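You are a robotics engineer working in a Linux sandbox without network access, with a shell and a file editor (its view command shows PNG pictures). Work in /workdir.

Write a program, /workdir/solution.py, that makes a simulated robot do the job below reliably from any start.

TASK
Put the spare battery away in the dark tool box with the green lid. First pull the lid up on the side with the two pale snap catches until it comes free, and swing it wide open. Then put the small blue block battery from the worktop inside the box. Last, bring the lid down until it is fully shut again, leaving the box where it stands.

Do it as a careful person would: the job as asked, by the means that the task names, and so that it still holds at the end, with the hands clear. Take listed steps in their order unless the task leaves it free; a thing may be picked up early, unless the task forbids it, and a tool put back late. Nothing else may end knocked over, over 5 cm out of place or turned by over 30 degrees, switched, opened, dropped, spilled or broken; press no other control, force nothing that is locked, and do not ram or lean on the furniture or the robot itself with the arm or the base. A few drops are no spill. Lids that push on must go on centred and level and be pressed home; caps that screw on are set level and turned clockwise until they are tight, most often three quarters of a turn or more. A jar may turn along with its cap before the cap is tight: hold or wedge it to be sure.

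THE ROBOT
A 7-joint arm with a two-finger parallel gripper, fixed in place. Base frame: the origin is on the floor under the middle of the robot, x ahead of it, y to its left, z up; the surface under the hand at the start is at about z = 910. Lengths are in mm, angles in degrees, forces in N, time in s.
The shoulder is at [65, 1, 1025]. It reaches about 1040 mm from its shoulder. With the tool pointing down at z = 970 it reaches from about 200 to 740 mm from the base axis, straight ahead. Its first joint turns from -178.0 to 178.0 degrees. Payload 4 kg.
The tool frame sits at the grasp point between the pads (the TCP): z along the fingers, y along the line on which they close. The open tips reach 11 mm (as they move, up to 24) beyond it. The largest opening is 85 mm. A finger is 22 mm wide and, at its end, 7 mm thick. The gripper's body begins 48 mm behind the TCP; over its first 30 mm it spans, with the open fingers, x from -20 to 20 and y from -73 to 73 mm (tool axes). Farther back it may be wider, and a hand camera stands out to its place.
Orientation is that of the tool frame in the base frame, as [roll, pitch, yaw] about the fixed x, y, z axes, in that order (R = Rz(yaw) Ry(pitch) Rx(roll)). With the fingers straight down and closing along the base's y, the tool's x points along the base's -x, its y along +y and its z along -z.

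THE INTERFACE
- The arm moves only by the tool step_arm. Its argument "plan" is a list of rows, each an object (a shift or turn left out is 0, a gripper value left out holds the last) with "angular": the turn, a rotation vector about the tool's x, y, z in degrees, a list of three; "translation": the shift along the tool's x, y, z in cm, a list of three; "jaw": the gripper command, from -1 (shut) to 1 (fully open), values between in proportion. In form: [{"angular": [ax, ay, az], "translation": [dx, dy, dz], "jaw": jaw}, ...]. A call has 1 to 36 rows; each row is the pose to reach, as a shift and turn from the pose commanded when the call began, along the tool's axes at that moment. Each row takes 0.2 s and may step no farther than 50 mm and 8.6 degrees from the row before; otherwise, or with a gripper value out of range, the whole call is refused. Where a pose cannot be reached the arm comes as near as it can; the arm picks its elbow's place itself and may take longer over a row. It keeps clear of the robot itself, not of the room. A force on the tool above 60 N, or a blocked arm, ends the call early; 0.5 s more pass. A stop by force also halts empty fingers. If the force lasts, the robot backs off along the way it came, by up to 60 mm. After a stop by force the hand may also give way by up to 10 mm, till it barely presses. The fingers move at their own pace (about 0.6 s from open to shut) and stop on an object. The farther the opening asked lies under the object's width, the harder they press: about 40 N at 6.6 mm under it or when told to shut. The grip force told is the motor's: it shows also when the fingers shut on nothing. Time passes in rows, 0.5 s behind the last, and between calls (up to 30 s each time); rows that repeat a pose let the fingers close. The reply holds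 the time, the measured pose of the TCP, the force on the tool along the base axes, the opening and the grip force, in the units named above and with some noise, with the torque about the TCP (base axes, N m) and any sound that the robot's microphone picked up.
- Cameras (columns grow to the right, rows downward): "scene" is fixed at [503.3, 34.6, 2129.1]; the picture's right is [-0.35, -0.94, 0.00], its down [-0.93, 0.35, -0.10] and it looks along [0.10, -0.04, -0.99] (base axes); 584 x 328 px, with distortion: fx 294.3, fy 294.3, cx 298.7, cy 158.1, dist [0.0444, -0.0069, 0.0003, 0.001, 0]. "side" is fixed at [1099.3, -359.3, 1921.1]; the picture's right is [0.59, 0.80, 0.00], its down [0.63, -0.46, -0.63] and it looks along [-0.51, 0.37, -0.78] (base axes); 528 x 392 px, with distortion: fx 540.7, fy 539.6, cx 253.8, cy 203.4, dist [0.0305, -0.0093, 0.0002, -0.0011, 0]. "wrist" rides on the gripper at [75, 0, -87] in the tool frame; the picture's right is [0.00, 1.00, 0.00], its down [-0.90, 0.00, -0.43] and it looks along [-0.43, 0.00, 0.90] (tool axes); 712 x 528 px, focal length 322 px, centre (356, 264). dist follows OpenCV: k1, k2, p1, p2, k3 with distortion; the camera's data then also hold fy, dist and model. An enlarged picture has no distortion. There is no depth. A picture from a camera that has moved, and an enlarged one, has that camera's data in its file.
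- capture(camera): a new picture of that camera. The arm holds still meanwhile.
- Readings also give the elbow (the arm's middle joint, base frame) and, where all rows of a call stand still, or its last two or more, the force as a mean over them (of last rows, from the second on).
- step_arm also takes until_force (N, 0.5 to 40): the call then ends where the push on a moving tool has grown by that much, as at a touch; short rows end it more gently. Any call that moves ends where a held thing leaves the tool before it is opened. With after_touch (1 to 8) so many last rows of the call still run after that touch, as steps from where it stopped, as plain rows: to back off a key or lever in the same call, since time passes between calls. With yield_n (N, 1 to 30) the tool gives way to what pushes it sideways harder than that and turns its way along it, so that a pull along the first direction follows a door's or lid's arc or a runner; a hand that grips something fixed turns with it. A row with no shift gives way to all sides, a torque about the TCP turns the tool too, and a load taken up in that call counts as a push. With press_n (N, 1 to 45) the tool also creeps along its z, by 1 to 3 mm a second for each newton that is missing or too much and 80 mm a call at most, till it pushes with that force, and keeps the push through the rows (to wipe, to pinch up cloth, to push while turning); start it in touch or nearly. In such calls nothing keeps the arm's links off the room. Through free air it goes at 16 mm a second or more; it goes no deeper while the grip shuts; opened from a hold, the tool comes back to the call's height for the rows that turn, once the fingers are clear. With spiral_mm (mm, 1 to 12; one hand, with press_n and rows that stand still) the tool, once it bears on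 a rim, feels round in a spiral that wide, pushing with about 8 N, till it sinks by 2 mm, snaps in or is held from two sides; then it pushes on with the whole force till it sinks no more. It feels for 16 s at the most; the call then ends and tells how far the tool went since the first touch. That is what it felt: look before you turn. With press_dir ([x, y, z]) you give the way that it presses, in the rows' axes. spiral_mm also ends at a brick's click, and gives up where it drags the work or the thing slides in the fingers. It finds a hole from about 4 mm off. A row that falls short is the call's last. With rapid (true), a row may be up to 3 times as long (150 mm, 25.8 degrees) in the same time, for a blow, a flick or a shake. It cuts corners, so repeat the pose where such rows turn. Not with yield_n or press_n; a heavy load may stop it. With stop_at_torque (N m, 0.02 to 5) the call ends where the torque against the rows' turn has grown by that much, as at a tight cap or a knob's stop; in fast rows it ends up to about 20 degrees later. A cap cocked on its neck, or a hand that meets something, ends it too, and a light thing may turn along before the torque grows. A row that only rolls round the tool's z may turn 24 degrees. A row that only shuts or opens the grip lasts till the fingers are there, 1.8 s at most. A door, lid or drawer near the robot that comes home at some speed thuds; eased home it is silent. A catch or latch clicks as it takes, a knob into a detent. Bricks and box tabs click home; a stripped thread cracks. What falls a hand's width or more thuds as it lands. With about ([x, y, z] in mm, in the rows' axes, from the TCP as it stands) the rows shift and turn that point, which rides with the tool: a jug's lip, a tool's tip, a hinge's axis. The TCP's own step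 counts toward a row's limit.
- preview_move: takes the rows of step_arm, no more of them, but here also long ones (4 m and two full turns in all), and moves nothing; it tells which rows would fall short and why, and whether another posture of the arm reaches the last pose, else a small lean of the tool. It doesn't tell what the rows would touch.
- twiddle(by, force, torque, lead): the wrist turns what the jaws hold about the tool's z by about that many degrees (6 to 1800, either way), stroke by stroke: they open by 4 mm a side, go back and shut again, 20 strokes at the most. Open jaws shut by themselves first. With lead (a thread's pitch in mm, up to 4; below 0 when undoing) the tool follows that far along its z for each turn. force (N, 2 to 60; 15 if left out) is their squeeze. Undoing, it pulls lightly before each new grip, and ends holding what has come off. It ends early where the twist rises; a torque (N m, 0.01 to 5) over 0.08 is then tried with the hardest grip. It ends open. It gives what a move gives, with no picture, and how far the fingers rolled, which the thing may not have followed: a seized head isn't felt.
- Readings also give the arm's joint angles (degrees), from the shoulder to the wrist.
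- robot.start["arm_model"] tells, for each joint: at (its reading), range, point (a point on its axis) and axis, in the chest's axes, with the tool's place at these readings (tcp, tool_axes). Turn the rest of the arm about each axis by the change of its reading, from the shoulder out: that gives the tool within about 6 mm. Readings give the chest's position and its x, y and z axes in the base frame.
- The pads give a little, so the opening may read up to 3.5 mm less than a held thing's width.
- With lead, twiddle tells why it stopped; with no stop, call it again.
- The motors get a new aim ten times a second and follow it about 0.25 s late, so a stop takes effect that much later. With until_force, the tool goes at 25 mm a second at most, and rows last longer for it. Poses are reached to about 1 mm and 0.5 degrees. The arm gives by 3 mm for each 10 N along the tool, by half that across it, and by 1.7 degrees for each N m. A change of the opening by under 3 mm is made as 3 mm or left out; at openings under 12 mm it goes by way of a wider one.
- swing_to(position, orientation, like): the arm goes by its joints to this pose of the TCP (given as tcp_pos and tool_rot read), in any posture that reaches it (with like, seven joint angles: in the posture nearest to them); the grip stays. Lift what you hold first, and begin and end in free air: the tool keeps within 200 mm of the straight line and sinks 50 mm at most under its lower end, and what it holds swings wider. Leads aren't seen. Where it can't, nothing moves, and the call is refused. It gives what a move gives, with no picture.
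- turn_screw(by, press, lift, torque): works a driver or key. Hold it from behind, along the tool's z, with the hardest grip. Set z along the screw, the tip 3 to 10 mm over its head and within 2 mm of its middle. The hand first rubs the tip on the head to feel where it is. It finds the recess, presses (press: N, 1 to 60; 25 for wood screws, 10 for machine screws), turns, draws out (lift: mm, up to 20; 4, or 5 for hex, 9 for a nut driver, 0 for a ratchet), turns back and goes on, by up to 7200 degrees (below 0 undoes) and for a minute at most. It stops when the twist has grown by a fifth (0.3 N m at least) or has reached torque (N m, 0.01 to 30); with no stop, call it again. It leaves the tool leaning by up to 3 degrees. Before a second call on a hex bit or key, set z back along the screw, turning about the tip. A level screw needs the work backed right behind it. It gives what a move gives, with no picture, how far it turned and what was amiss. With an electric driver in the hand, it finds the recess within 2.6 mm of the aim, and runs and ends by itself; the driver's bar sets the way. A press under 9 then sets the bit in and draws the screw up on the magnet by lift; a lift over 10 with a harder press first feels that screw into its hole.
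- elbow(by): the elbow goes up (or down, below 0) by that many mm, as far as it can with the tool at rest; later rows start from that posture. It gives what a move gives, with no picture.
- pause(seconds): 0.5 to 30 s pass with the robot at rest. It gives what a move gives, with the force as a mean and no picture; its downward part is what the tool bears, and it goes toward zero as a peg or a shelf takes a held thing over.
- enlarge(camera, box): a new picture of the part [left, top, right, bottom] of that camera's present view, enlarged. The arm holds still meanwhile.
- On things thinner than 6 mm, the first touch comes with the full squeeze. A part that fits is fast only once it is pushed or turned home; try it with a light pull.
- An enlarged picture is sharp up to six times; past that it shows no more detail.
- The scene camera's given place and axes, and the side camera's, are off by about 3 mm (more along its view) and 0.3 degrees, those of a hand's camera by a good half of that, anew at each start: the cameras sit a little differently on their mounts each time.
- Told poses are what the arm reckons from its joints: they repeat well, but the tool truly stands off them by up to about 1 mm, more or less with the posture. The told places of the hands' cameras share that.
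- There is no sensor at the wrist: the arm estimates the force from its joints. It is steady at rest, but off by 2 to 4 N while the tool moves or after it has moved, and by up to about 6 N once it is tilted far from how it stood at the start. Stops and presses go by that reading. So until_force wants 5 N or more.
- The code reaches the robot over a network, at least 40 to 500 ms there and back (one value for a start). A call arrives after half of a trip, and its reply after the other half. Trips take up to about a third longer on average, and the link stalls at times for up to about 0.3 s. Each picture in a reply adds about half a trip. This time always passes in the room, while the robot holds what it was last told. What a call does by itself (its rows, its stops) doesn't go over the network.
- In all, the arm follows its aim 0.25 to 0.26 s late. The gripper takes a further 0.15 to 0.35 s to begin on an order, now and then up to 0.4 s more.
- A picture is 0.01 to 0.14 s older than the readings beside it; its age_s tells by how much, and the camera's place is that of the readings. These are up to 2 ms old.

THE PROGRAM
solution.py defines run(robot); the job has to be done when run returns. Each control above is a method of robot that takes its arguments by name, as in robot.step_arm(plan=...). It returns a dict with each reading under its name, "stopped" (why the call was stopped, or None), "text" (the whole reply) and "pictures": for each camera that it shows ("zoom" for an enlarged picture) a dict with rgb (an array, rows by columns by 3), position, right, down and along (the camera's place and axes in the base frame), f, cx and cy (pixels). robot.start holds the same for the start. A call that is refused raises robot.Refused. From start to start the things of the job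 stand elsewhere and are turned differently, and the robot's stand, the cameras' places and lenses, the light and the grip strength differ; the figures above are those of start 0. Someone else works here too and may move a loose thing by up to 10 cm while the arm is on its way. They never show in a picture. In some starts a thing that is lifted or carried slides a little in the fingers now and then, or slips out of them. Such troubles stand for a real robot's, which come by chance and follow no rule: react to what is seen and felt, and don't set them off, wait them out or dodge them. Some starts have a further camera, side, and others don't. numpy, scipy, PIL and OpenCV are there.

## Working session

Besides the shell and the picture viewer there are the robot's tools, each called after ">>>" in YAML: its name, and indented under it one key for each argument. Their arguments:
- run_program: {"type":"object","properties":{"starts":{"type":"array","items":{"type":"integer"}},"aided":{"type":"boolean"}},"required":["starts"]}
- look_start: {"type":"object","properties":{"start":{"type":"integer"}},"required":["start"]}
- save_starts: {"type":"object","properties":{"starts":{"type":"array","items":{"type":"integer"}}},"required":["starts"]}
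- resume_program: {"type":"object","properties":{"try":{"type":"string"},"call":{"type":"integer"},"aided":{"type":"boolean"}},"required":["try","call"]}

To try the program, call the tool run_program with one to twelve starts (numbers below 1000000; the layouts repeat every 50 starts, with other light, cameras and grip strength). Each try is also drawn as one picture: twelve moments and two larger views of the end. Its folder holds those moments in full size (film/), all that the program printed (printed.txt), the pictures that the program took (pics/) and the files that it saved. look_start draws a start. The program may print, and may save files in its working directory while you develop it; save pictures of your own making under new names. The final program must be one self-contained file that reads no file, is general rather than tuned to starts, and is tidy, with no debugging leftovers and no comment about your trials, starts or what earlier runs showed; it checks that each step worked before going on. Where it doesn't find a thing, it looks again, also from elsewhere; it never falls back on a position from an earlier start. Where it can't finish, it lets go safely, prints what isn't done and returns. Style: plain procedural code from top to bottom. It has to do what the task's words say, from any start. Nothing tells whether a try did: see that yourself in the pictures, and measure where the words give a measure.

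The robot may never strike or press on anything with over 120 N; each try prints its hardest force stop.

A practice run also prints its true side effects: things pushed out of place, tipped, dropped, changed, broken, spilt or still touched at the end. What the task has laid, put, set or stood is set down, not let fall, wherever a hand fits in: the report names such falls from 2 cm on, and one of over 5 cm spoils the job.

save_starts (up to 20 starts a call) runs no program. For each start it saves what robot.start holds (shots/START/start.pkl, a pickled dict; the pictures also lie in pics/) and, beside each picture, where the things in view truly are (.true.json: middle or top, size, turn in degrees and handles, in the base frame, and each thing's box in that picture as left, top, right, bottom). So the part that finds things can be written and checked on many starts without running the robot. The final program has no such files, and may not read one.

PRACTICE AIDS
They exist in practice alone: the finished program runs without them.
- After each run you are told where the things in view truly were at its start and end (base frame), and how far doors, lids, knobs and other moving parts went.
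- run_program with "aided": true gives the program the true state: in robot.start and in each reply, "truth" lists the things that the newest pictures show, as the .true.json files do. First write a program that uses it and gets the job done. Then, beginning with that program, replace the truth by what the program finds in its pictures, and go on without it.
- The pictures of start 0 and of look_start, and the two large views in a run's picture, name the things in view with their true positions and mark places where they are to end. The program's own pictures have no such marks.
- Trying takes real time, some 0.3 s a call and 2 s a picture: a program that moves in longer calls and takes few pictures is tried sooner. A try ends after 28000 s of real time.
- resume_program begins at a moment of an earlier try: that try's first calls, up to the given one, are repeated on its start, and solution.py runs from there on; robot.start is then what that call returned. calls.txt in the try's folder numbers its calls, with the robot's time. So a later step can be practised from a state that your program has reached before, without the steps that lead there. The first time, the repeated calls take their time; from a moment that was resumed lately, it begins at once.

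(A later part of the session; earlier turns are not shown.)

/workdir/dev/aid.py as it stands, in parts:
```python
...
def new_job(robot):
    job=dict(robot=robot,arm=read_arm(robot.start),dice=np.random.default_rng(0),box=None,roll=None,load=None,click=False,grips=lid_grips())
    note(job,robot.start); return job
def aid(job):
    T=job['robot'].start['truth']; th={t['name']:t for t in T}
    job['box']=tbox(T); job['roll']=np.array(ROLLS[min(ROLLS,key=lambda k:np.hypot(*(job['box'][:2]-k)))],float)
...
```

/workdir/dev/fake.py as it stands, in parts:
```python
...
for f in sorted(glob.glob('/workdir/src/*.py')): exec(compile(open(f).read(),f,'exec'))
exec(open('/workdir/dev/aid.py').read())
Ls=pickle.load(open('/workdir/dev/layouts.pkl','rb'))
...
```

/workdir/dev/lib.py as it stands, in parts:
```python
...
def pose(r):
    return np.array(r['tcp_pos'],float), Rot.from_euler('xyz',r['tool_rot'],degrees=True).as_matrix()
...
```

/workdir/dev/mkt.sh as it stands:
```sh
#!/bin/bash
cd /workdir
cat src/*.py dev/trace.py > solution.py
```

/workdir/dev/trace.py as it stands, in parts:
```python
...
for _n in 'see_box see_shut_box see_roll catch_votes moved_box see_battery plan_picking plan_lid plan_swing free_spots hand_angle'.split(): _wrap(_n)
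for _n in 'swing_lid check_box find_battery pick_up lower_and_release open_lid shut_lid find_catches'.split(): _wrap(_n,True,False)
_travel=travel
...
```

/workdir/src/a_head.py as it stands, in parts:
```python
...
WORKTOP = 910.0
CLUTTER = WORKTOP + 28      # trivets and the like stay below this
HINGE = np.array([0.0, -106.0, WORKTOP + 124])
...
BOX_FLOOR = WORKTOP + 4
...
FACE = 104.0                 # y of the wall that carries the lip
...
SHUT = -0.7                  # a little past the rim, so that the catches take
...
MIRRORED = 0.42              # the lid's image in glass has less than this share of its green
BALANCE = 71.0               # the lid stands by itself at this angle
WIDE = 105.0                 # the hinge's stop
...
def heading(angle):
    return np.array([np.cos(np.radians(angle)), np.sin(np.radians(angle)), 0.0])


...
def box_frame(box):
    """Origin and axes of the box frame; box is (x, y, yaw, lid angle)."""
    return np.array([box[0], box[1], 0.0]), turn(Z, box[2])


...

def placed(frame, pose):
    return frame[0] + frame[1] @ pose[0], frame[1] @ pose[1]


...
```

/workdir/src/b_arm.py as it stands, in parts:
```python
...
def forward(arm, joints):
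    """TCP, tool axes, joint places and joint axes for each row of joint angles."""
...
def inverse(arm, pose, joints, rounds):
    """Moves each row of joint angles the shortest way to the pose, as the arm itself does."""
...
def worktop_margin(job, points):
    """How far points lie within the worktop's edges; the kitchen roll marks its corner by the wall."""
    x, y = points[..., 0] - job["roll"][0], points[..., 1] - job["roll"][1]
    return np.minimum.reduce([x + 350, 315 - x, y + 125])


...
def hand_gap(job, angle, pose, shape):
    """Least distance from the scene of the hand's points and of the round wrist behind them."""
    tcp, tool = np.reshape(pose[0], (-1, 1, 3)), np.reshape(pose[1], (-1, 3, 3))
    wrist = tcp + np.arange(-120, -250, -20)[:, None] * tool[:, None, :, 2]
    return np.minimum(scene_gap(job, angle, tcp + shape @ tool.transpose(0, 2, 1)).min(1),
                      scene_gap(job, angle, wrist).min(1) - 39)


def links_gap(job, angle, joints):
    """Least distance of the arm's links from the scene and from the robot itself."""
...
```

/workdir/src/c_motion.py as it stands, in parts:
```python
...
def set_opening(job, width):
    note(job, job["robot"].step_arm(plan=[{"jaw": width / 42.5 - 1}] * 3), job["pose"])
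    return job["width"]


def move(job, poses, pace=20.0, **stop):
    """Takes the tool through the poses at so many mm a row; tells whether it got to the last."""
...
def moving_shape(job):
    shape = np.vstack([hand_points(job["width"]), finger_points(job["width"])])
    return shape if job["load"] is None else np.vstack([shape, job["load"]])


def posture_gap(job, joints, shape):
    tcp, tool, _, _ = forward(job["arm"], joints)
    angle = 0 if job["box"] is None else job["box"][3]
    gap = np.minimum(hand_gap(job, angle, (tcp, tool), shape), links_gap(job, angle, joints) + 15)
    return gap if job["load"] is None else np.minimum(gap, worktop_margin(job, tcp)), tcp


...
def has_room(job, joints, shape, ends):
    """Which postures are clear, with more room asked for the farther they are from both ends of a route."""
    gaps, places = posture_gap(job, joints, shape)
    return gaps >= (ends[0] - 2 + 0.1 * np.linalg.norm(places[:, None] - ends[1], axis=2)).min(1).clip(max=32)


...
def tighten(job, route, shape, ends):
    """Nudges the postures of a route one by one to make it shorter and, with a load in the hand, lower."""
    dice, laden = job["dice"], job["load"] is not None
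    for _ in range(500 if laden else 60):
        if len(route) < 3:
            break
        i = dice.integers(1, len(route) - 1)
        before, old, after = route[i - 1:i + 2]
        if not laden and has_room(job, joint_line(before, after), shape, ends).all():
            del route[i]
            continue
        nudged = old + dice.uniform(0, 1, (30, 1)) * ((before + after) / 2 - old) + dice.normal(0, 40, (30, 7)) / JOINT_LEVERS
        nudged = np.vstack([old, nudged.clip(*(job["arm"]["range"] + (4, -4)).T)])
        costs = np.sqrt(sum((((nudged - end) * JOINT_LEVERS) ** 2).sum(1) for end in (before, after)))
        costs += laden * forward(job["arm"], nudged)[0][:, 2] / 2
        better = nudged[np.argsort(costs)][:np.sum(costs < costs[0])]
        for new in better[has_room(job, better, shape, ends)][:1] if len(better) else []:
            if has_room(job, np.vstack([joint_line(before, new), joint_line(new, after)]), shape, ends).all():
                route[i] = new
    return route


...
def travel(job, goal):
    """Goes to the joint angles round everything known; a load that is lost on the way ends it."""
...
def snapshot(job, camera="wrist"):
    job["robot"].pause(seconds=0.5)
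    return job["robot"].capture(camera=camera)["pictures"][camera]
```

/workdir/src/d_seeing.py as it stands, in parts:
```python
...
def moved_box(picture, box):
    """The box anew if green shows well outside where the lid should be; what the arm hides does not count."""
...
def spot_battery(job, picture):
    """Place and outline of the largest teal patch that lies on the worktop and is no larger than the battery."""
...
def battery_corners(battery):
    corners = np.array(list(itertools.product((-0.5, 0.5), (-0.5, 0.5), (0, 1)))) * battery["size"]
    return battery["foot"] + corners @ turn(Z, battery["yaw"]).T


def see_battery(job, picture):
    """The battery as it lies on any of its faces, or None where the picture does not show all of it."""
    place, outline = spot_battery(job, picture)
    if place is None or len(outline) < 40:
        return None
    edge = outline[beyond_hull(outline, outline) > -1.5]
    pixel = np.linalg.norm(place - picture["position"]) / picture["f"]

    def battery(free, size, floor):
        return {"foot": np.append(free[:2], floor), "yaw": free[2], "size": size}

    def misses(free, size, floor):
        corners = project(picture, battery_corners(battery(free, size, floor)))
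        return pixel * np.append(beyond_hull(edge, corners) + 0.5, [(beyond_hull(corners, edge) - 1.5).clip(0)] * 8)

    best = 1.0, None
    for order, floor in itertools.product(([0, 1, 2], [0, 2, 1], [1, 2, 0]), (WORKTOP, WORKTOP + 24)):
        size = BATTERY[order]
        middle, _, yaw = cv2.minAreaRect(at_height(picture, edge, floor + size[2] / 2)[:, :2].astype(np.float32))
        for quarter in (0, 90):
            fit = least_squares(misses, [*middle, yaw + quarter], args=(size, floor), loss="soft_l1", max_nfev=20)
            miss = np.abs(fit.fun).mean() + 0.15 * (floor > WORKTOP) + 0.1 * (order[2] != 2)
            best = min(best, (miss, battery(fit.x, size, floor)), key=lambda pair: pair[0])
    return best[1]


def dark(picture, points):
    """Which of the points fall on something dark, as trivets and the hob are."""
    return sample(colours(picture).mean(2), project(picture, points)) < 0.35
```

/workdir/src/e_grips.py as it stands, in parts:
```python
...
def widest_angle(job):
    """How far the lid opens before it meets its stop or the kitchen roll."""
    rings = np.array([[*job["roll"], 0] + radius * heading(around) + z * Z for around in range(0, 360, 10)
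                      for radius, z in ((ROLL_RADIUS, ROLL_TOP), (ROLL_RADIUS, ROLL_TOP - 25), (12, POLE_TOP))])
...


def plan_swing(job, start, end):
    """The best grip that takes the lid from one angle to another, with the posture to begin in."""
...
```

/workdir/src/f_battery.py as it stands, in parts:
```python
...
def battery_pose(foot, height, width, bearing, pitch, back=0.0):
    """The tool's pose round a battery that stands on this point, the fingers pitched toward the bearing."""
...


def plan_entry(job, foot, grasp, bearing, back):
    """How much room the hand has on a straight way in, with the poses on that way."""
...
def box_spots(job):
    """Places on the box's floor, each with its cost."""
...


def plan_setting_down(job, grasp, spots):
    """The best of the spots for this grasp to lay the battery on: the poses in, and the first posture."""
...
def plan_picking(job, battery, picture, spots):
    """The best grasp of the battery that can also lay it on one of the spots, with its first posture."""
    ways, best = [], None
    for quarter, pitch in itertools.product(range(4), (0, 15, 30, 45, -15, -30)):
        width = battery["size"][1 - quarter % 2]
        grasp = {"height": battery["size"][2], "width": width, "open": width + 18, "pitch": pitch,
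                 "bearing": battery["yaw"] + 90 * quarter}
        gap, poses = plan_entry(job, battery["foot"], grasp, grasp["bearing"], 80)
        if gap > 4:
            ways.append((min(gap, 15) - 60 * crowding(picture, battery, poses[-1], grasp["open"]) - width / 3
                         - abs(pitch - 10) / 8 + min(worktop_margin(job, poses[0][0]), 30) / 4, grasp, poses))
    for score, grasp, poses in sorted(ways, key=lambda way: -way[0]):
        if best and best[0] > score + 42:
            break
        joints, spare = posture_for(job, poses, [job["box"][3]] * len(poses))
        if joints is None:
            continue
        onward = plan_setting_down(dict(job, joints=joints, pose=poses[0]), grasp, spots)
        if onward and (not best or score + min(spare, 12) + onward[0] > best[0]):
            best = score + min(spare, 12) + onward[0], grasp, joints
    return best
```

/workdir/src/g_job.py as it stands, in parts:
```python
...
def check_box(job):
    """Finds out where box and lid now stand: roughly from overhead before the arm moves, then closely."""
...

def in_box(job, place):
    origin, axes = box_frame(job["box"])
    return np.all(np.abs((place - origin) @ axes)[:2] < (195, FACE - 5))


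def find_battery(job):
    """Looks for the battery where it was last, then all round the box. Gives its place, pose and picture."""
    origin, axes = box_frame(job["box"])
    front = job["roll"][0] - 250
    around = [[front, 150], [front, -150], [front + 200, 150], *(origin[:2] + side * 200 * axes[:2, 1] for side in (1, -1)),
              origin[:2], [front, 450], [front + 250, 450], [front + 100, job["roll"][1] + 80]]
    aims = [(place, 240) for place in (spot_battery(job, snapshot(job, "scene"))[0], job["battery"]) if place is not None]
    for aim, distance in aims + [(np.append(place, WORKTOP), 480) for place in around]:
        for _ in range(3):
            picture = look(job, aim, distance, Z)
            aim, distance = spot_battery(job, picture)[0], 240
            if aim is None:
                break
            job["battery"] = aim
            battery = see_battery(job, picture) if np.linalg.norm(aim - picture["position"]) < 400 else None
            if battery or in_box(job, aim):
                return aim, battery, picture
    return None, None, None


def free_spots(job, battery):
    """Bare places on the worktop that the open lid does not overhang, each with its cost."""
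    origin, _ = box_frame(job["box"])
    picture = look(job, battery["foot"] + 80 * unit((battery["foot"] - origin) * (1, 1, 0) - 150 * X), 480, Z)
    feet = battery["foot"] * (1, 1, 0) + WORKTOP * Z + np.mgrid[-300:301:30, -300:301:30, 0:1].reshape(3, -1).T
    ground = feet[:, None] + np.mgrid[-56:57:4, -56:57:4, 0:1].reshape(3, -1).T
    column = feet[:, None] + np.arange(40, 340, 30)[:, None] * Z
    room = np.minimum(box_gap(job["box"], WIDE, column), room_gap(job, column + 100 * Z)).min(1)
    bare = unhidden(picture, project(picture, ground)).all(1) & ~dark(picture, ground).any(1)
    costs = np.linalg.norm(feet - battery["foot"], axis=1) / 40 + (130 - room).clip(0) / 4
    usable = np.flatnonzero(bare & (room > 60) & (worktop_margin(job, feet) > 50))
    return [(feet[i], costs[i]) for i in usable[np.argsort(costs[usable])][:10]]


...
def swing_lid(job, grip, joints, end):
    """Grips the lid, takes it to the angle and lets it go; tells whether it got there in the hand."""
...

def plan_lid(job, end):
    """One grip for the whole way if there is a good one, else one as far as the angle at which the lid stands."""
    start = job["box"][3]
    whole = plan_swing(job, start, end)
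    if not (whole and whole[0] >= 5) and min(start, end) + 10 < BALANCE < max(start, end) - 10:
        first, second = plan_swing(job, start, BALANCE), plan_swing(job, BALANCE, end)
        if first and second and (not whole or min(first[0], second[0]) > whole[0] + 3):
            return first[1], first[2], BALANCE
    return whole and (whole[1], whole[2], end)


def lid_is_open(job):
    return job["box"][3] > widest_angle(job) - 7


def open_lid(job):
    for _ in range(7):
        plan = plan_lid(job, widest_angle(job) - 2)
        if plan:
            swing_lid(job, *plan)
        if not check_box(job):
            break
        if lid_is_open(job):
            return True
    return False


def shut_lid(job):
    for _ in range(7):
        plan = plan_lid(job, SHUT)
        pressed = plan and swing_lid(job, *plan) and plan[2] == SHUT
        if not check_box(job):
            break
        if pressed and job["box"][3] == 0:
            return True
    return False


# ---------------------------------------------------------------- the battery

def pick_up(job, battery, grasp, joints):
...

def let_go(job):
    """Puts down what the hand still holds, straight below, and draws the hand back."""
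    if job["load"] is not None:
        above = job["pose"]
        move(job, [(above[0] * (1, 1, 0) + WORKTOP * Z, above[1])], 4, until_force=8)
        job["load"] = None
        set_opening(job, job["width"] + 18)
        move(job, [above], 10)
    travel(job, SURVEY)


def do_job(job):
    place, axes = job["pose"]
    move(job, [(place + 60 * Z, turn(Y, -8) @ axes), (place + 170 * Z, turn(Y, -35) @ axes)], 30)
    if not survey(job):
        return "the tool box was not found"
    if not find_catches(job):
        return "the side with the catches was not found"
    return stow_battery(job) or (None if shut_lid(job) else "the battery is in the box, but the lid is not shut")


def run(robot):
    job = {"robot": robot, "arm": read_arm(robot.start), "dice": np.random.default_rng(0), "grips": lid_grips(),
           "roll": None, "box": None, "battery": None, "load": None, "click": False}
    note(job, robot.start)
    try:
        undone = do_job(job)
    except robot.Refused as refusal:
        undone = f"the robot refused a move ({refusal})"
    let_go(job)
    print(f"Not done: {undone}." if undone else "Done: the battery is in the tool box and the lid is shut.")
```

View /workdir/dev/t.png

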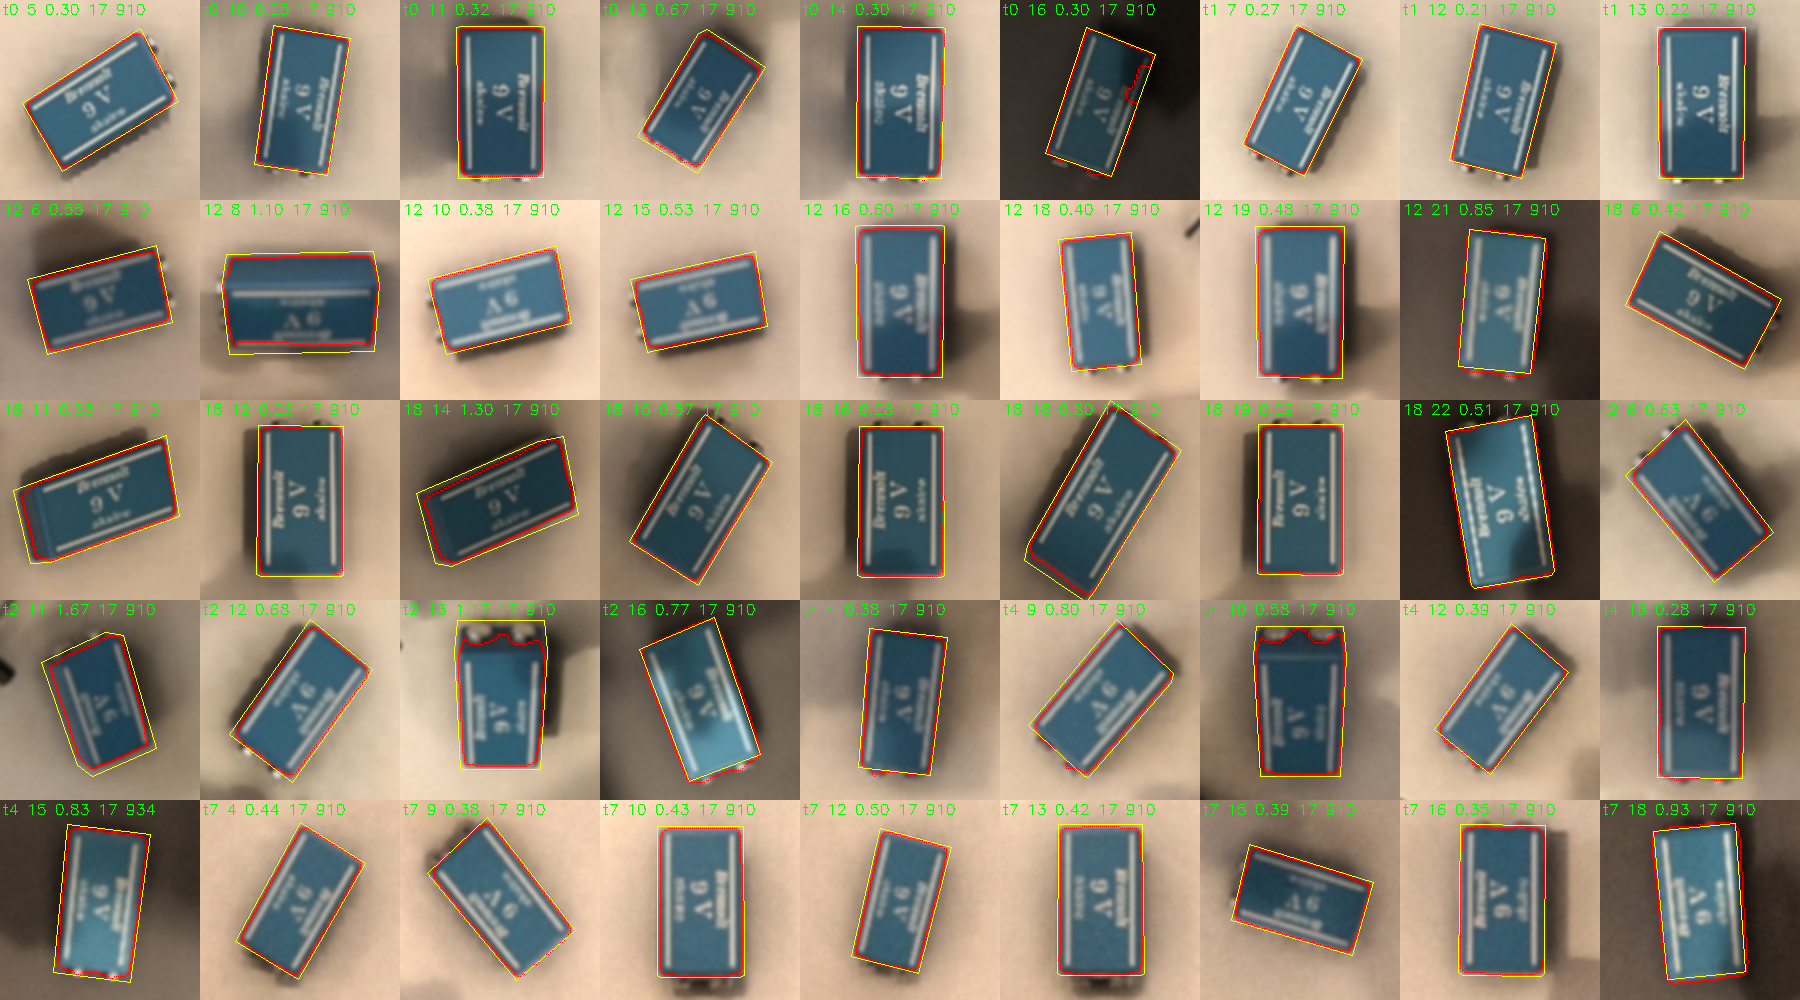

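```bash
cd /workdir; python3 - <<'EOF'
s=open('src/d_seeing.py').read()
s=s.replace('''    best = 1.0, None
    for order, floor in itertools.product(([0, 1, 2], [0, 2, 1], [1, 2, 0]), (WORKTOP, WORKTOP + 24)):
''','''    floors = [BOX_FLOOR if in_box(job["box"], place) else WORKTOP]
    if floors == [WORKTOP] and dark(picture, place + 36 * np.array([heading(a) for a in range(0, 360, 15)])).mean() > 0.4:
        floors.append(TRIVET_TOP)
    best = 2.2, None
    for order, floor in itertools.product(([0, 1, 2], [0, 2, 1], [1, 2, 0]), floors):
''')
s=s.replace("np.abs(fit.fun).mean() + 0.15 * (floor > WORKTOP) + 0.1 * (order[2] != 2)","np.abs(fit.fun).mean() + 0.15 * (order[2] != 2)")
open('src/d_seeing.py','w').write(s)

s=open('src/a_head.py').read()
s=s.replace('''CLUTTER = WORKTOP + 28 ''','''TRIVET_TOP = WORKTOP + 24
CLUTTER = WORKTOP + 28 ''')
s=s.replace('''def placed(''','''def in_box(box, place):
    origin, axes = box_frame(box)
    return np.all(np.abs((place - origin) @ axes)[:2] < (195, FACE - 5))


def placed(''')
s=s.replace("BALANCE = 71.0               # the lid stands by itself at this angle","BALANCE = 69.0               # the lid stands by itself at about this angle")
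open('src/a_head.py','w').write(s)

s=open('src/c_motion.py').read()
s=s.replace('''    gap = np.minimum(hand_gap(job, angle, (tcp, tool), shape), links_gap(job, angle, joints) + 15)
    return gap if job["load"] is None else np.minimum(gap, worktop_margin(job, tcp)), tcp
''','''    return np.minimum(hand_gap(job, angle, (tcp, tool), shape), links_gap(job, angle, joints) + 15), tcp
''')
s=s.replace('''    """Which postures are clear, with more room asked for the farther they are from both ends of a route."""
    gaps, places = posture_gap(job, joints, shape)
    return gaps >= (ends[0] - 2 + 0.1 * np.linalg.norm(places[:, None] - ends[1], axis=2)).min(1).clip(max=32)
''','''    """Which postures are clear, the more so the farther from a route's ends, and keep a load over the worktop."""
    gaps, places = posture_gap(job, joints, shape)
    clear = gaps >= (ends[0] - 2 + 0.1 * np.linalg.norm(places[:, None] - ends[1], axis=2)).min(1).clip(max=32)
    if job["load"] is not None:
        clear &= worktop_margin(job, places) >= min(worktop_margin(job, ends[1]).min() - 10, 70)
    return clear
''')
s=s.replace('''        costs += laden * forward(job["arm"], nudged)[0][:, 2] / 2
''','''        if laden:
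            places = forward(job["arm"], nudged)[0]
            costs += places[:, 2] / 2 + (140 - worktop_margin(job, places)).clip(0)
''')
s=s.replace("to make it shorter and, with a load in the hand, lower.","to make it shorter, and to keep a load low and far from edges.")
open('src/c_motion.py','w').write(s)

s=open('src/g_job.py').read()
old=s[s.index('def in_box'):s.index('def find_battery')]
s=s.replace(old,'')
s=s.replace("Gives its place, pose and picture.","Gives its pose and the picture.")
s=s.replace('''            if battery or in_box(job, aim):
                return aim, battery, picture
    return None, None, None
''','''            if battery:
                return battery, picture
    return None, None
''')
s=s.replace('''(130 - room).clip(0) / 4
''','''(130 - room).clip(0) / 4
    costs += (120 - worktop_margin(job, feet)).clip(0) / 10
''')
old=s[s.index('def plan_lid'):s.index('def let_go')]
new='''def plan_lid(job, end):
    """One grip for the whole way if there is a good one, else one as far as the angle at which the lid stands."""
    start, middle = job["box"][3], job["balance"]
    whole = plan_swing(job, start, end)
    if not (whole and whole[0] >= 5) and min(start, end) + 10 < middle < max(start, end) - 10:
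        first, second = plan_swing(job, start, middle), plan_swing(job, middle, end)
        if first and second and (not whole or min(first[0], second[0]) > whole[0] + 3):
            return first[1], first[2], middle
    return whole and (whole[1], whole[2], end)


def lid_is_open(job):
    return job["box"][3] > widest_angle(job) - 7


def work_lid(job, shut):
    """Opens the lid wide or shuts it, and goes on until a look confirms it."""
    for _ in range(8):
        plan = plan_lid(job, SHUT if shut else widest_angle(job) - 2)
        reached = plan[2] if plan and swing_lid(job, *plan) else None
        if not check_box(job):
            break
        if (reached == SHUT and job["box"][3] == 0) if shut else lid_is_open(job):
            return True
        if reached == job["balance"]:
            job["balance"] -= np.clip((job["box"][3] - reached) / 10, -2, 2)
    return False


# ---------------------------------------------------------------- the battery

def lift_inward(job, above):
    """Lifts the load just over the trivets and takes it in from the worktop's edge, or else to the pose above."""
    place, axes = job["pose"]
    raised, shape, best = place + 44 * Z, moving_shape(job), (-np.inf, [above])
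    for bearing, stretch in itertools.product(range(-120, 121, 30), (0, 35, 70, 105)):
        way = np.linspace(raised, raised + stretch * heading(bearing), 8)
        joints, reached = inverse(job["arm"], (way, axes), np.tile(job["joints"], (8, 1)), 8)
        score = min(worktop_margin(job, way[-1]), 130) - stretch / 5
        if score > best[0] and reached.all() and posture_gap(job, joints, shape)[0].min() > 12:
            best = score, [(raised, axes), (way[-1], axes)]
    move(job, best[1], 8)


def pick_up(job, battery, grasp, joints):
    """Takes the battery and lifts it, after a last look to see that it still lies there."""
    set_opening(job, grasp["open"])
    if not travel(job, joints):
        return False
    picture = snapshot(job)
    place, seen = spot_battery(job, picture)[0], see_battery(job, picture)
    if place is None or np.linalg.norm((place - battery["foot"])[:2]) > 14:
        return False
    if seen and np.array_equal(seen["size"], battery["size"]) and seen["foot"][2] == battery["foot"][2]:
        if abs((seen["yaw"] - battery["yaw"] + 90) % 180 - 90) > 12:
            return False
        battery = seen
    above, near, aim = (battery_pose(battery["foot"], grasp["height"], grasp["width"], grasp["bearing"],
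                                     grasp["pitch"], back) for back in (grasp["back"], 35, 0))
    if move(job, [above, near], 15):
        move(job, [aim], 3, until_force=10)
    if np.linalg.norm(job["pose"][0] - aim[0]) < 8 and -4.5 < set_opening(job, 0) - grasp["width"] < 5:
        job["load"] = (battery_corners(battery) - aim[0]) @ aim[1]
        lift_inward(job, above)
    else:
        set_opening(job, grasp["open"])
    if job["load"] is None and job["pose"][0][2] < near[0][2]:
        move(job, [near], 8)
    return job["load"] is not None


def lower_and_release(job, grasp, pose):
    """Lowers the battery till it is felt to rest at about this pose and lets it go; tells whether it did."""
    above, (place, axes) = job["pose"], pose
    move(job, [(place - 22 * axes[:, 2], axes)], 12)
    for _ in range(3):
        if job["load"] is not None and (place - job["pose"][0]) @ axes[:, 2] > 10:
            move(job, [(place + 6 * axes[:, 2], axes)], 2, until_force=8)
    laid, job["load"] = job["load"] is not None, None
    set_opening(job, grasp["open"])
    move(job, [above], 10)
    return laid


def carry_battery(job, battery, plan, spots):
    """Takes the battery to the best of the spots, or else puts it back; tells whether it was set down."""
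    _, grasp, joints = plan
    pick_up(job, battery, grasp, joints)
    for places in (spots, spots, [(battery["foot"], 0)]):
        onward = job["load"] is not None and plan_setting_down(job, grasp, places)
        if onward and travel(job, onward[3]):
            job["battery"] = onward[1]
            return lower_and_release(job, grasp, onward[2][-1])
    return False


def stow_battery(job):
    """Opens the lid and lays the battery in the box. Gives what is not done, if anything."""
    laid = False
    for attempts_left in range(14, -1, -1):
        battery, picture = find_battery(job)
        if battery is None:
            return "the battery was not found"
        inside = in_box(job["box"], battery["foot"])
        if (inside and laid) or not attempts_left:
            break
        opened = job if lid_is_open(job) else dict(job, box=np.append(job["box"][:3], widest_angle(job)))
        spots = box_spots(job)
        plan = plan_picking(opened, battery, picture, spots) or plan_picking(opened, battery, picture, spots)
        if inside and not plan:
            break
        if not plan:
            # The open lid leaves no room over the battery, so it first goes to a free place.
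            if job["box"][3] > 0 and not work_lid(job, shut=True):
                return "the lid could not be taken out of the way of the battery"
            spots = free_spots(job, battery)
            plan = plan_picking(job, battery, picture, spots)
        elif not lid_is_open(job):
            if not work_lid(job, shut=False):
                return "the lid could not be opened"
            continue
        laid = plan and carry_battery(job, battery, plan, spots)
        if job["load"] is not None:
            return "the battery could not be brought to the box"
    return None if inside else "the battery is not in the box"


'''
s=s.replace(old,new)
s=s.replace('''(None if shut_lid(job) else''','''(None if work_lid(job, shut=True) else''')
s=s.replace('''"load": None, "click": False}''','''"load": None, "click": False, "balance": BALANCE}''')
open('src/g_job.py','w').write(s)

s=open('src/f_battery.py').read()
s=s.replace('''                 "bearing": battery["yaw"] + 90 * quarter}
        gap, poses = plan_entry(job, battery["foot"], grasp, grasp["bearing"], 80)''','''                 "bearing": battery["yaw"] + 90 * quarter, "back": 80}
        gap, poses = plan_entry(job, battery["foot"], grasp, grasp["bearing"], grasp["back"])''')
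open('src/f_battery.py','w').write(s)
s=open('dev/aid.py').read()
s=s.replace("click=False,","click=False,balance=BALANCE,")
open('dev/aid.py','w').write(s)
s=open('dev/trace.py').read()
s=s.replace("open_lid shut_lid","work_lid")
open('dev/trace.py','w').write(s)
EOF
sed -i 's/grasp\["back"\]/80/; s/, "back": 80//' src/f_battery.py src/g_job.py; grep -n '80' src/f_battery.py src/g_job.py | cut -c1-160
```

```text
src/f_battery.py:65:        gap, poses = plan_entry(job, battery["foot"], grasp, grasp["bearing"], 80)
src/g_job.py:36:    job["box"][2] += 180 * (votes < 0)
src/g_job.py:55:              origin[:2], [front, 450], [front + 250, 450], [front + 100, job["roll"][1] + 80]]
src/g_job.py:57:    for aim, distance in aims + [(np.append(place, WORKTOP), 480) for place in around]:
src/g_job.py:73:    picture = look(job, battery["foot"] + 80 * unit((battery["foot"] - origin) * (1, 1, 0) - 150 * X), 480, Z)
src/g_job.py:182:        if abs((seen["yaw"] - battery["yaw"] + 90) % 180 - 90) > 12:
src/g_job.py:186:                                     grasp["pitch"], back) for back in (80, 35, 0))
```

```bash
cd /workdir; dev/mkt.sh; python3 -c "import ast;ast.parse(open('solution.py').read())"; python3 -m pyflakes solution.py 2>&1 | head
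```

```text
python3.13: No module named pyflakes
```

>>> run_program:
  starts: [1,9,10,11,17,22,25,26]
  aided: true

```text
start 1: the program ran to its end; ended at 216 s after 141 calls; force stops 0; side effects: none; picture: runs/023_start1/film.png
truly, at the start (base frame, mm): tool box lid middle [780.0, -87.0, 1077.0], turned to -0.0 degrees (shut 0.0, open 105.0); new battery middle [477.0, 250.0, 918.0], turned -133.0 degrees; tool box middle [780.0, -86.0, 971.0], turned 16.0 degrees
truly, at the end (base frame, mm): tool box lid middle [779.0, -85.0, 1077.0], turned to -0.0 degrees (shut 0.0, open 105.0); new battery middle [699.0, -108.0, 922.0], turned -164.0 degrees; tool box middle [779.0, -84.0, 971.0], turned 16.0 degrees
truly, parts that move: tool box lid turns from 0 (shut) to 105 (open) degrees: -0 at the start, -0 to 105 on the way, -0 at the end; cutlery drawer slides from 0 (shut) to 430 (open) mm: 0 at the start, 0 to 0 on the way, 0 at the end; microwave door turns from 0 (shut) to 95 (open) degrees: 0 at the start, 0 to 0 on the way, 0 at the end; microwave time dial turns from 0 (shut) to 300 (open) degrees: 0 at the start, 0 to 0 on the way, 0 at the end; microwave stop button slides from 0 (shut) to 2 (open) mm: -0 at the start, -0 to -0 on the way, -0 at the end; microwave start button slides from 0 (shut) to 2 (open) mm: -0 at the start, -0 to -0 on the way, -0 at the end; utensil drawer slides from 0 (shut) to 430 (open) mm: 0 at the start, 0 to 0 on the way, 0 at the end; plate drawer slides from 0 (shut) to 430 (open) mm: 0 at the start, 0 to 0 on the way, 0 at the end
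Done: the battery is in the tool box and the lid is shut.

start 9: the program ran to its end; ended at 284 s after 165 calls; force stops 0; side effects: none; picture: runs/023_start9/film.png
truly, at the start (base frame, mm): tool box lid middle [668.0, -154.0, 1077.0], turned to -0.0 degrees (shut 0.0, open 105.0); new battery middle [443.0, 176.0, 918.0], turned -54.0 degrees; tool box middle [668.0, -155.0, 971.0], turned -154.0 degrees
truly, at the end (base frame, mm): tool box lid middle [667.0, -154.0, 1077.0], turned to -0.0 degrees (shut 0.0, open 105.0); new battery middle [628.0, -171.0, 922.0], turned -154.0 degrees; tool box middle [668.0, -155.0, 971.0], turned -154.0 degrees
truly, parts that move: tool box lid turns from 0 (shut) to 105 (open) degrees: -0 at the start, -0 to 105 on the way, -0 at the end; microwave door turns from 0 (shut) to 95 (open) degrees: 0 at the start, 0 to 0 on the way, 0 at the end; microwave time dial turns from 0 (shut) to 300 (open) degrees: 0 at the start, 0 to 0 on the way, 0 at the end; microwave stop button slides from 0 (shut) to 2 (open) mm: -0 at the start, -0 to -0 on the way, -0 at the end; microwave start button slides from 0 (shut) to 2 (open) mm: -0 at the start, -0 to -0 on the way, -0 at the end; front side wall socket switch turns from 0 (shut) to 16 (open) degrees: 16 at the start, 16 to 16 on the way, 16 at the end; back side wall socket switch turns from 0 (shut) to 16 (open) degrees: 16 at the start, 16 to 16 on the way, 16 at the end
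Done: the battery is in the tool box and the lid is shut.

start 10: the program ran to its end; ended at 386 s after 189 calls; force stops 0; side effects: none; picture: runs/023_start10/film.png
truly, at the start (base frame, mm): tool box lid middle [490.0, -167.0, 1077.0], turned to -0.0 degrees (shut 0.0, open 105.0); new battery middle [413.0, 267.0, 918.0], turned 6.0 degrees; tool box middle [491.0, -167.0, 971.0], turned -85.0 degrees; utensil drawer middle [615.0, -296.0, 800.0], slid to 0.0 (shut 0.0, open 430.0); roasting trivet middle [745.0, 200.0, 922.0], turned -90.0 degrees
truly, at the end (base frame, mm): tool box lid middle [489.0, -168.0, 1077.0], turned to -0.0 degrees (shut 0.0, open 105.0); new battery middle [473.0, -170.0, 922.0], turned 50.0 degrees; tool box middle [490.0, -168.0, 971.0], turned -85.0 degrees
truly, parts that move: tool box lid turns from 0 (shut) to 105 (open) degrees: -0 at the start, -0 to 105 on the way, -0 at the end; utensil drawer slides from 0 (shut) to 430 (open) mm: 0 at the start, 0 to 0 on the way, 0 at the end; cutlery drawer slides from 0 (shut) to 430 (open) mm: 0 at the start, 0 to 0 on the way, 0 at the end; microwave time dial turns from 0 (shut) to 300 (open) degrees: 0 at the start, 0 to 0 on the way, 0 at the end; plate drawer slides from 0 (shut) to 430 (open) mm: 0 at the start, 0 to 0 on the way, 0 at the end; tea towel drawer slides from 0 (shut) to 430 (open) mm: 0 at the start, 0 to 0 on the way, 0 at the end; microwave door turns from 0 (shut) to 95 (open) degrees: 0 at the start, 0 to 0 on the way, 0 at the end
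Done: the battery is in the tool box and the lid is shut.

start 11: the program ran to its end; ended at 280 s after 152 calls; force stops 0; side effects: none; picture: runs/023_start11/film.png
truly, at the start (base frame, mm): tool box lid middle [752.0, -149.0, 1077.0], turned to -0.0 degrees (shut 0.0, open 105.0); new battery middle [488.0, 170.0, 918.0], turned -20.0 degrees; tool box middle [752.0, -150.0, 971.0], turned 164.0 degrees
truly, at the end (base frame, mm): tool box lid middle [754.0, -146.0, 1077.0], turned to -0.0 degrees (shut 0.0, open 105.0); new battery middle [678.0, -124.0, 927.0], turned -16.0 degrees; tool box middle [753.0, -147.0, 971.0], turned 164.0 degrees
truly, parts that move: tool box lid turns from 0 (shut) to 105 (open) degrees: -0 at the start, -0 to 105 on the way, -0 at the end; microwave door turns from 0 (shut) to 95 (open) degrees: 0 at the start, 0 to 0 on the way, 0 at the end; cutlery drawer slides from 0 (shut) to 430 (open) mm: 0 at the start, 0 to 0 on the way, 0 at the end; utensil drawer slides from 0 (shut) to 430 (open) mm: 0 at the start, 0 to 0 on the way, 0 at the end; microwave stop button slides from 0 (shut) to 2 (open) mm: -0 at the start, -0 to -0 on the way, -0 at the end; microwave time dial turns from 0 (shut) to 300 (open) degrees: 0 at the start, 0 to 0 on the way, 0 at the end; microwave start button slides from 0 (shut) to 2 (open) mm: -0 at the start, -0 to -0 on the way, -0 at the end; front side wall socket switch turns from 0 (shut) to 16 (open) degrees: 16 at the start, 16 to 16 on the way, 16 at the end
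Done: the battery is in the tool box and the lid is shut.

start 17: the program ran to its end; ended at 412 s after 245 calls; force stops 0; side effects: none; picture: runs/023_start17/film.png
truly, at the start (base frame, mm): tool box lid middle [740.0, -113.0, 1077.0], turned to -0.0 degrees (shut 0.0, open 105.0); new battery middle [451.0, 400.0, 918.0], turned 9.0 degrees; tool box middle [741.0, -114.0, 971.0], turned -150.0 degrees
truly, at the end (base frame, mm): tool box lid middle [744.0, -118.0, 1077.0], turned to -0.0 degrees (shut 0.0, open 105.0); new battery middle [747.0, -116.0, 922.0], turned 30.0 degrees; tool box middle [744.0, -119.0, 971.0], turned -150.0 degrees
truly, parts that move: tool box lid turns from 0 (shut) to 105 (open) degrees: -0 at the start, -0 to 104.5 on the way, -0 at the end; cutlery drawer slides from 0 (shut) to 430 (open) mm: 0 at the start, 0 to 0 on the way, 0 at the end; microwave door turns from 0 (shut) to 95 (open) degrees: 0 at the start, 0 to 0 on the way, 0 at the end; pepper mill head turns from 0 (shut) to 360 (open) degrees: -0 at the start, -0 to -0 on the way, -0 at the end; utensil drawer slides from 0 (shut) to 430 (open) mm: 0 at the start, 0 to 0 on the way, 0 at the end; microwave time dial turns from 0 (shut) to 300 (open) degrees: 0 at the start, 0 to 0 on the way, 0 at the end; microwave stop button slides from 0 (shut) to 2 (open) mm: -0 at the start, -0 to -0 on the way, -0 at the end; microwave start button slides from 0 (shut) to 2 (open) mm: -0 at the start, -0 to -0 on the way, -0 at the end
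Done: the battery is in the tool box and the lid is shut.

start 22: the program ran to its end; ended at 245 s after 130 calls; force stops 0; side effects: none; picture: runs/023_start22/film.png
truly, at the start (base frame, mm): tool box lid middle [725.0, -209.0, 1077.0], turned to -0.0 degrees (shut 0.0, open 105.0); new battery middle [545.0, 27.0, 918.0], turned -126.0 degrees; tool box middle [725.0, -208.0, 971.0], turned 17.0 degrees; kitchen roll middle [730.0, -460.0, 1042.0], turned -90.0 degrees; roasting trivet middle [745.0, 200.0, 922.0], turned -90.0 degrees
truly, at the end (base frame, mm): tool box lid middle [725.0, -211.0, 1077.0], turned to -0.0 degrees (shut 0.0, open 105.0); new battery middle [655.0, -246.0, 922.0], turned -29.0 degrees; tool box middle [725.0, -210.0, 971.0], turned 17.0 degrees
truly, parts that move: tool box lid turns from 0 (shut) to 105 (open) degrees: -0 at the start, -0 to 105 on the way, -0 at the end; microwave door turns from 0 (shut) to 95 (open) degrees: 0 at the start, 0 to 0 on the way, 0 at the end; front side wall socket switch turns from 0 (shut) to 16 (open) degrees: 16 at the start, 16 to 16 on the way, 16 at the end; back side wall socket switch turns from 0 (shut) to 16 (open) degrees: 16 at the start, 16 to 16 on the way, 16 at the end
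Done: the battery is in the tool box and the lid is shut.

start 25: the program ran to its end; ended at 417 s after 212 calls; force stops 0; side effects: none; picture: runs/023_start25/film.png
truly, at the start (base frame, mm): tool box lid middle [766.0, -161.0, 1077.0], turned to -0.0 degrees (shut 0.0, open 105.0); new battery middle [699.0, 10.0, 918.0], turned 155.0 degrees; tool box middle [766.0, -160.0, 971.0], turned -5.0 degrees; utensil drawer middle [665.0, -296.0, 800.0], slid to 0.0 (shut 0.0, open 430.0)
truly, at the end (base frame, mm): tool box lid middle [766.0, -158.0, 1077.0], turned to -0.0 degrees (shut 0.0, open 105.0); new battery middle [684.0, -159.0, 927.0], turned 130.0 degrees; tool box middle [766.0, -157.0, 971.0], turned -5.0 degrees
truly, parts that move: tool box lid turns from 0 (shut) to 105 (open) degrees: -0 at the start, -0 to 105 on the way, -0 at the end; utensil drawer slides from 0 (shut) to 430 (open) mm: 0 at the start, 0 to 0 on the way, 0 at the end; microwave door turns from 0 (shut) to 95 (open) degrees: 0 at the start, 0 to 0 on the way, 0 at the end; microwave time dial turns from 0 (shut) to 300 (open) degrees: 0 at the start, 0 to 0 on the way, 0 at the end; microwave stop button slides from 0 (shut) to 2 (open) mm: -0 at the start, -0 to -0 on the way, -0 at the end; microwave start button slides from 0 (shut) to 2 (open) mm: -0 at the start, -0 to -0 on the way, -0 at the end; front side wall socket switch turns from 0 (shut) to 16 (open) degrees: 16 at the start, 16 to 16 on the way, 16 at the end; back side wall socket switch turns from 0 (shut) to 16 (open) degrees: 16 at the start, 16 to 16 on the way, 16 at the end
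Done: the battery is in the tool box and the lid is shut.

start 26: the program ran to its end; ended at 191 s after 111 calls; force stops 0; side effects: none; picture: runs/023_start26/film.png
truly, at the start (base frame, mm): tool box lid middle [667.0, -149.0, 1077.0], turned to -0.0 degrees (shut 0.0, open 105.0); new battery middle [455.0, 303.0, 918.0], turned -35.0 degrees; tool box middle [667.0, -150.0, 971.0], turned 165.0 degrees; utensil drawer middle [565.0, -246.0, 800.0], slid to 0.0 (shut 0.0, open 430.0)
truly, at the end (base frame, mm): tool box lid middle [668.0, -149.0, 1077.0], turned to -0.0 degrees (shut 0.0, open 105.0); new battery middle [627.0, -127.0, 922.0], turned -150.0 degrees; tool box middle [668.0, -150.0, 971.0], turned 165.0 degrees
truly, parts that move: tool box lid turns from 0 (shut) to 105 (open) degrees: -0 at the start, -0 to 104.1 on the way, -0 at the end; utensil drawer slides from 0 (shut) to 430 (open) mm: 0 at the start, 0 to 0 on the way, 0 at the end; microwave door turns from 0 (shut) to 95 (open) degrees: 0 at the start, 0 to 0 on the way, 0 at the end; microwave time dial turns from 0 (shut) to 300 (open) degrees: 0 at the start, 0 to 0 on the way, 0 at the end; microwave start button slides from 0 (shut) to 2 (open) mm: -0 at the start, -0 to -0 on the way, -0 at the end
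Done: the battery is in the tool box and the lid is shut.
```

```bash
cd /workdir; cat > dev/tr.sh <<'EOF'
#!/bin/bash
# brief view of traces
for d in "$@"; do echo "== $d"; grep -E 'swing_lid|plan_lid|pick_up|lower_and|stopped|reach|heard|left the|see_b.*-> None|travel False|free_spots|moved_box.*-> \[' $d/trace.txt | sed -E 's/; the commanded pose.*//; s/ \[[0-9.]+s\]//; s/, 971.0//; s/\.0\b//g; s/ +/ /g; s/\(<pic> [^)]*\)//; s/^( ?pick_up -> \w+|lower_and_release -> \w+).* bat /\1 /; s/(swing_lid.*) bat .*/\1/; s/plan_lid \( [-0-9.]+\) -> \((\([^)]*\)) \[.*\]/plan \1/; s/stopped in row ([0-9]+): the force on the tool changed.*/touch r\1/; s/the held thing left the tool.*/SLIP/' | cut -c1-${W:-130}; done
EOF
dev/tr.sh runs/023_start*
```

```text
== runs/023_start1
 plan (-60, 0, -1, -26) 103) 
 swing_lid -> True box [777.7 -82.3 196.6 103. ] TRUE lid 105 box [779, -84] 16
pick_up -> True [[568, 197, 962], -133, 0]
 . t 156.8 [695.9, -107.6, 949.4] w 26 F [0.7, -0.8, 0.6] touch r13
lower_and_release -> True [[699, -108, 922], -164, 0]
 plan (-60, 0, -1, -26) -0.7) 
 . t 193.5 [780.3, -214.7, 1039.9] w 8 F [0.3, 0.1, 6.5] heard: click
 swing_lid -> True box [779.2 -84.5 196.3 0. ] TRUE lid -0 box [779, -84] 16
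== runs/023_start10
 plan (25, 0, -1, 14) 69) 
 swing_lid -> True box [ 490.9 -168.7 95.1 69. ] TRUE lid 69 box [491, -167] -85
 plan (-64, 0, -1, 14) 103) 
 swing_lid -> True box [ 490.3 -169.1 94.9 103. ] TRUE lid 105 box [491, -167] -85
pick_up -> False [[443, 172, 918], 9, 0]
pick_up -> True [[504, 139, 962], 8, 0]
 . t 254.7 [476.2, -166.5, 945.1] w 25.9 F [-1.6, -0.6, -0.4] touch r14
lower_and_release -> True [[474, -169, 922], 50, 0]
 plan (-72, -15, -1, -35) 69) 
 swing_lid -> True box [ 486.7 -169.6 95. 69. ] TRUE lid 68.5 box [490, -168] -85
 plan (25, 0, 1, 14) -0.7) 
 . t 357.9 [357.9, -161.2, 1039.9] w 7.9 F [0.5, 0.7, 4.4] heard: click
 swing_lid -> True box [ 488.2 -169.5 95.3 0. ] TRUE lid -0 box [490, -168] -85
== runs/023_start11
 plan (40, 0, 1, -6) 91) 
 swing_lid -> True box [ 750.7 -151.4 344.4 91. ] TRUE lid 105 box [752, -150] 164
 moved_box  -> [ 752.6 -149.3 344.5 105. ] 
 . t 137.4 [515.4, 173.8, 982.1] w 0 F [-1.6, 0.5, 0.8] stopped in row 11: SLIP
pick_up -> False [[531, 155, 918], 20, 0]
pick_up -> True [[531, 155, 962], 19, 0]
 . t 168.6 [537.6, 134.8, 989.9] w 0 F [-0.6, 0.3, 0] SLIP
travel False 2 calls [537.6 134.8 989.9] [-10. 26. 1. 65. 1. 74. -5.]
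pick_up -> True [[528, 143, 967], -56, 90]
 . t 215.9 [668.9, -124.9, 951.1] w 16.8 F [0.5, 0.2, 2] touch r13
lower_and_release -> True [[677, -127, 927], -16, 90]
 plan (40, 0, 1, -6) -0.7) 
 . t 254.8 [780.4, -20.8, 1040.2] w 8 F [-3.4, -2.7, 2.6] heard: click
 swing_lid -> True box [ 751.2 -147.4 344.1 0. ] TRUE lid -0 box [753, -147] 164
== runs/023_start17
 plan (40, 0, 1, -6) 69) 
 swing_lid -> True box [ 746.6 -118. 30.1 69. ] TRUE lid 67.1 box [745, -119] -150
 plan (72, -15, 1, -35) 101) 
 swing_lid -> True box [ 745.2 -119.4 29.8 101. ] TRUE lid 104.3 box [744, -119] -150
 . t 158 [445.8, 398.9, 969.5] w 0 F [-1.9, -1.4, -1.9] stopped in row 5: SLIP
pick_up -> False [[450, 396, 918], 11, 0]
pick_up -> False [[413, 312, 918], 15, 0]
pick_up -> True [[518, 312, 962], 15, 0]
 . t 220.1 [543.9, 292.1, 990.6] w 0 F [0, -2, 0.2] SLIP
travel False 2 calls [543.9 292.1 990.6] [-20. 39. 1. 43. -12. 88. 50.]
 . t 252.3 [519, 323.2, 951.5] w 44.5 F [-1.3, -0.5, 2.2] touch r11
pick_up -> False [[532, 312, 918], 15, 0]
pick_up -> True [[532, 311, 963], 16, 0]
 . t 297.8 [736.4, -123, 947.4] w 26 F [-2.9, -1.8, -1.8] touch r15
lower_and_release -> True [[747, -116, 922], 30, 0]
 plan (72, -15, 1, -35) 69.2) 
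 swing_lid -> True box [ 744.1 -116.7 29.7 69.2] TRUE lid 68.3 box [744, -119] -150
 plan (40, 0, 1, -6) -0.7) 
 . t 378.5 [674.6, -9.4, 1040.5] w 8 F [-2.7, 0, 4.8] heard: click
 swing_lid -> True box [ 745. -118.7 29.7 0. ] TRUE lid -0 box [744, -119] -150
== runs/023_start22
 plan ('handle', -40, 1) 103) 
 swing_lid -> True box [ 727. -206.5 196.5 103. ] TRUE lid 105 box [725, -208] 17
pick_up -> True [[545, 27, 963], -127, 0]
 . t 167.9 [649.4, -240.4, 948.3] w 26.1 F [-0.5, -0.9, -0.8] touch r14
lower_and_release -> True [[655, -243, 922], -29, 0]
 plan ('handle', -40, 1) -0.7) 
 . t 222.7 [713.8, -212.8, 1116.3] w 22 F [-1.8, 2.6, -7.2] heard: click
 swing_lid -> True box [ 728. -209.3 196.6 0. ] TRUE lid -0 box [725, -210] 17
== runs/023_start25
free_spots ( {foot=[700.7 10.7 910. ] yaw=155 size=[45.5 26. 17. ]}) -> <10> 
pick_up -> True [[663, 27, 988], 156, 0]
 . t 96 [519.7, 194.9, 1025.6] w 0 F [0.3, 0.7, 0.8] stopped in row 8: SLIP
lower_and_release -> False [[439, 92, 918], 33, 180]
 plan (-60, 0, -1, -6) 103) 
 swing_lid -> True box [ 767.5 -153.9 175.1 103. ] TRUE lid 105 box [766, -157] -5
pick_up -> True [[468, 74, 962], 33, 180]
 . t 228.2 [543.6, 181, 1006.3] w 10.5 F [-1.5, -0.1, 0.4] SLIP
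travel False 6 calls [ 543.6 181. 1006.3] [ -1. 23. 25. 77. -22. 54. 25.]
pick_up -> True [[567, 212, 955], 121, 91]
 . t 315.2 [681.5, -156.1, 960.1] w 16.7 F [-0.4, 0.3, 1.3] touch r7
 . t 317.1 [681.7, -156.1, 960.1] w 16.7 F [-1, 0.7, 1.2] touch r5
 . t 319 [681.6, -156, 960] w 16.7 F [-0.9, 0.9, 1] touch r5
lower_and_release -> True [[684, -159, 927], 130, 90]
 plan (-60, 0, -1, -6) -0.7) 
 . t 385.3 [740.3, -281.4, 1039.9] w 8.2 F [-0.7, -0.2, 3.6] heard: click
 swing_lid -> True box [ 767.6 -155.2 175.1 0. ] TRUE lid -0 box [766, -157] -5
== runs/023_start26
 plan (40, 0, 1, -6) 87) 
 swing_lid -> True box [ 666.7 -151.7 345.4 87. ] TRUE lid 103.3 box [667, -150] 165
 moved_box  -> [ 666. -150.9 345.3 101.1] 
pick_up -> True [[457, 303, 962], -35, 0]
 . t 129.6 [626.2, -127.9, 942.7] w 26 F [-1.6, 0.8, 0.1] touch r15
lower_and_release -> True [[626, -128, 922], -150, 0]
 plan (40, 0, 1, -6) -0.7) 
 . t 168.3 [691.6, -22.3, 1040.1] w 8 F [1.9, 4.1, 2.7] heard: click
 swing_lid -> True box [ 665.7 -149.1 345.2 0. ] TRUE lid -0 box [668, -150] 165
== runs/023_start9
 plan (25, 0, 1, -6) 69) 
 swing_lid -> True box [ 669.8 -154.6 25.7 69. ] TRUE lid 69.2 box [668, -155] -154
 plan (72, -15, 1, -35) 103) 
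 swing_lid -> True box [ 668.5 -154.6 25.8 103. ] TRUE lid 105 box [668, -155] -154
pick_up -> True [[461, 146, 962], -54, 0]
 . t 182.8 [627.6, -171.3, 942.7] w 26.1 F [-2.2, -2.3, 0.9] touch r15
lower_and_release -> True [[628, -171, 922], -154, 0]
 plan (72, -15, 1, -35) 69) 
 swing_lid -> True box [ 666.8 -150.8 25.9 69. ] TRUE lid 67.8 box [668, -155] -154
 plan (25, 0, 1, -6) -0.7) 
 . t 262.1 [611.7, -36.5, 1040.1] w 7.9 F [-2.9, 1.9, 2.4] heard: click
 swing_lid -> True box [ 668.4 -153.6 25.8 0. ] TRUE lid -0 box [668, -155] -154
```

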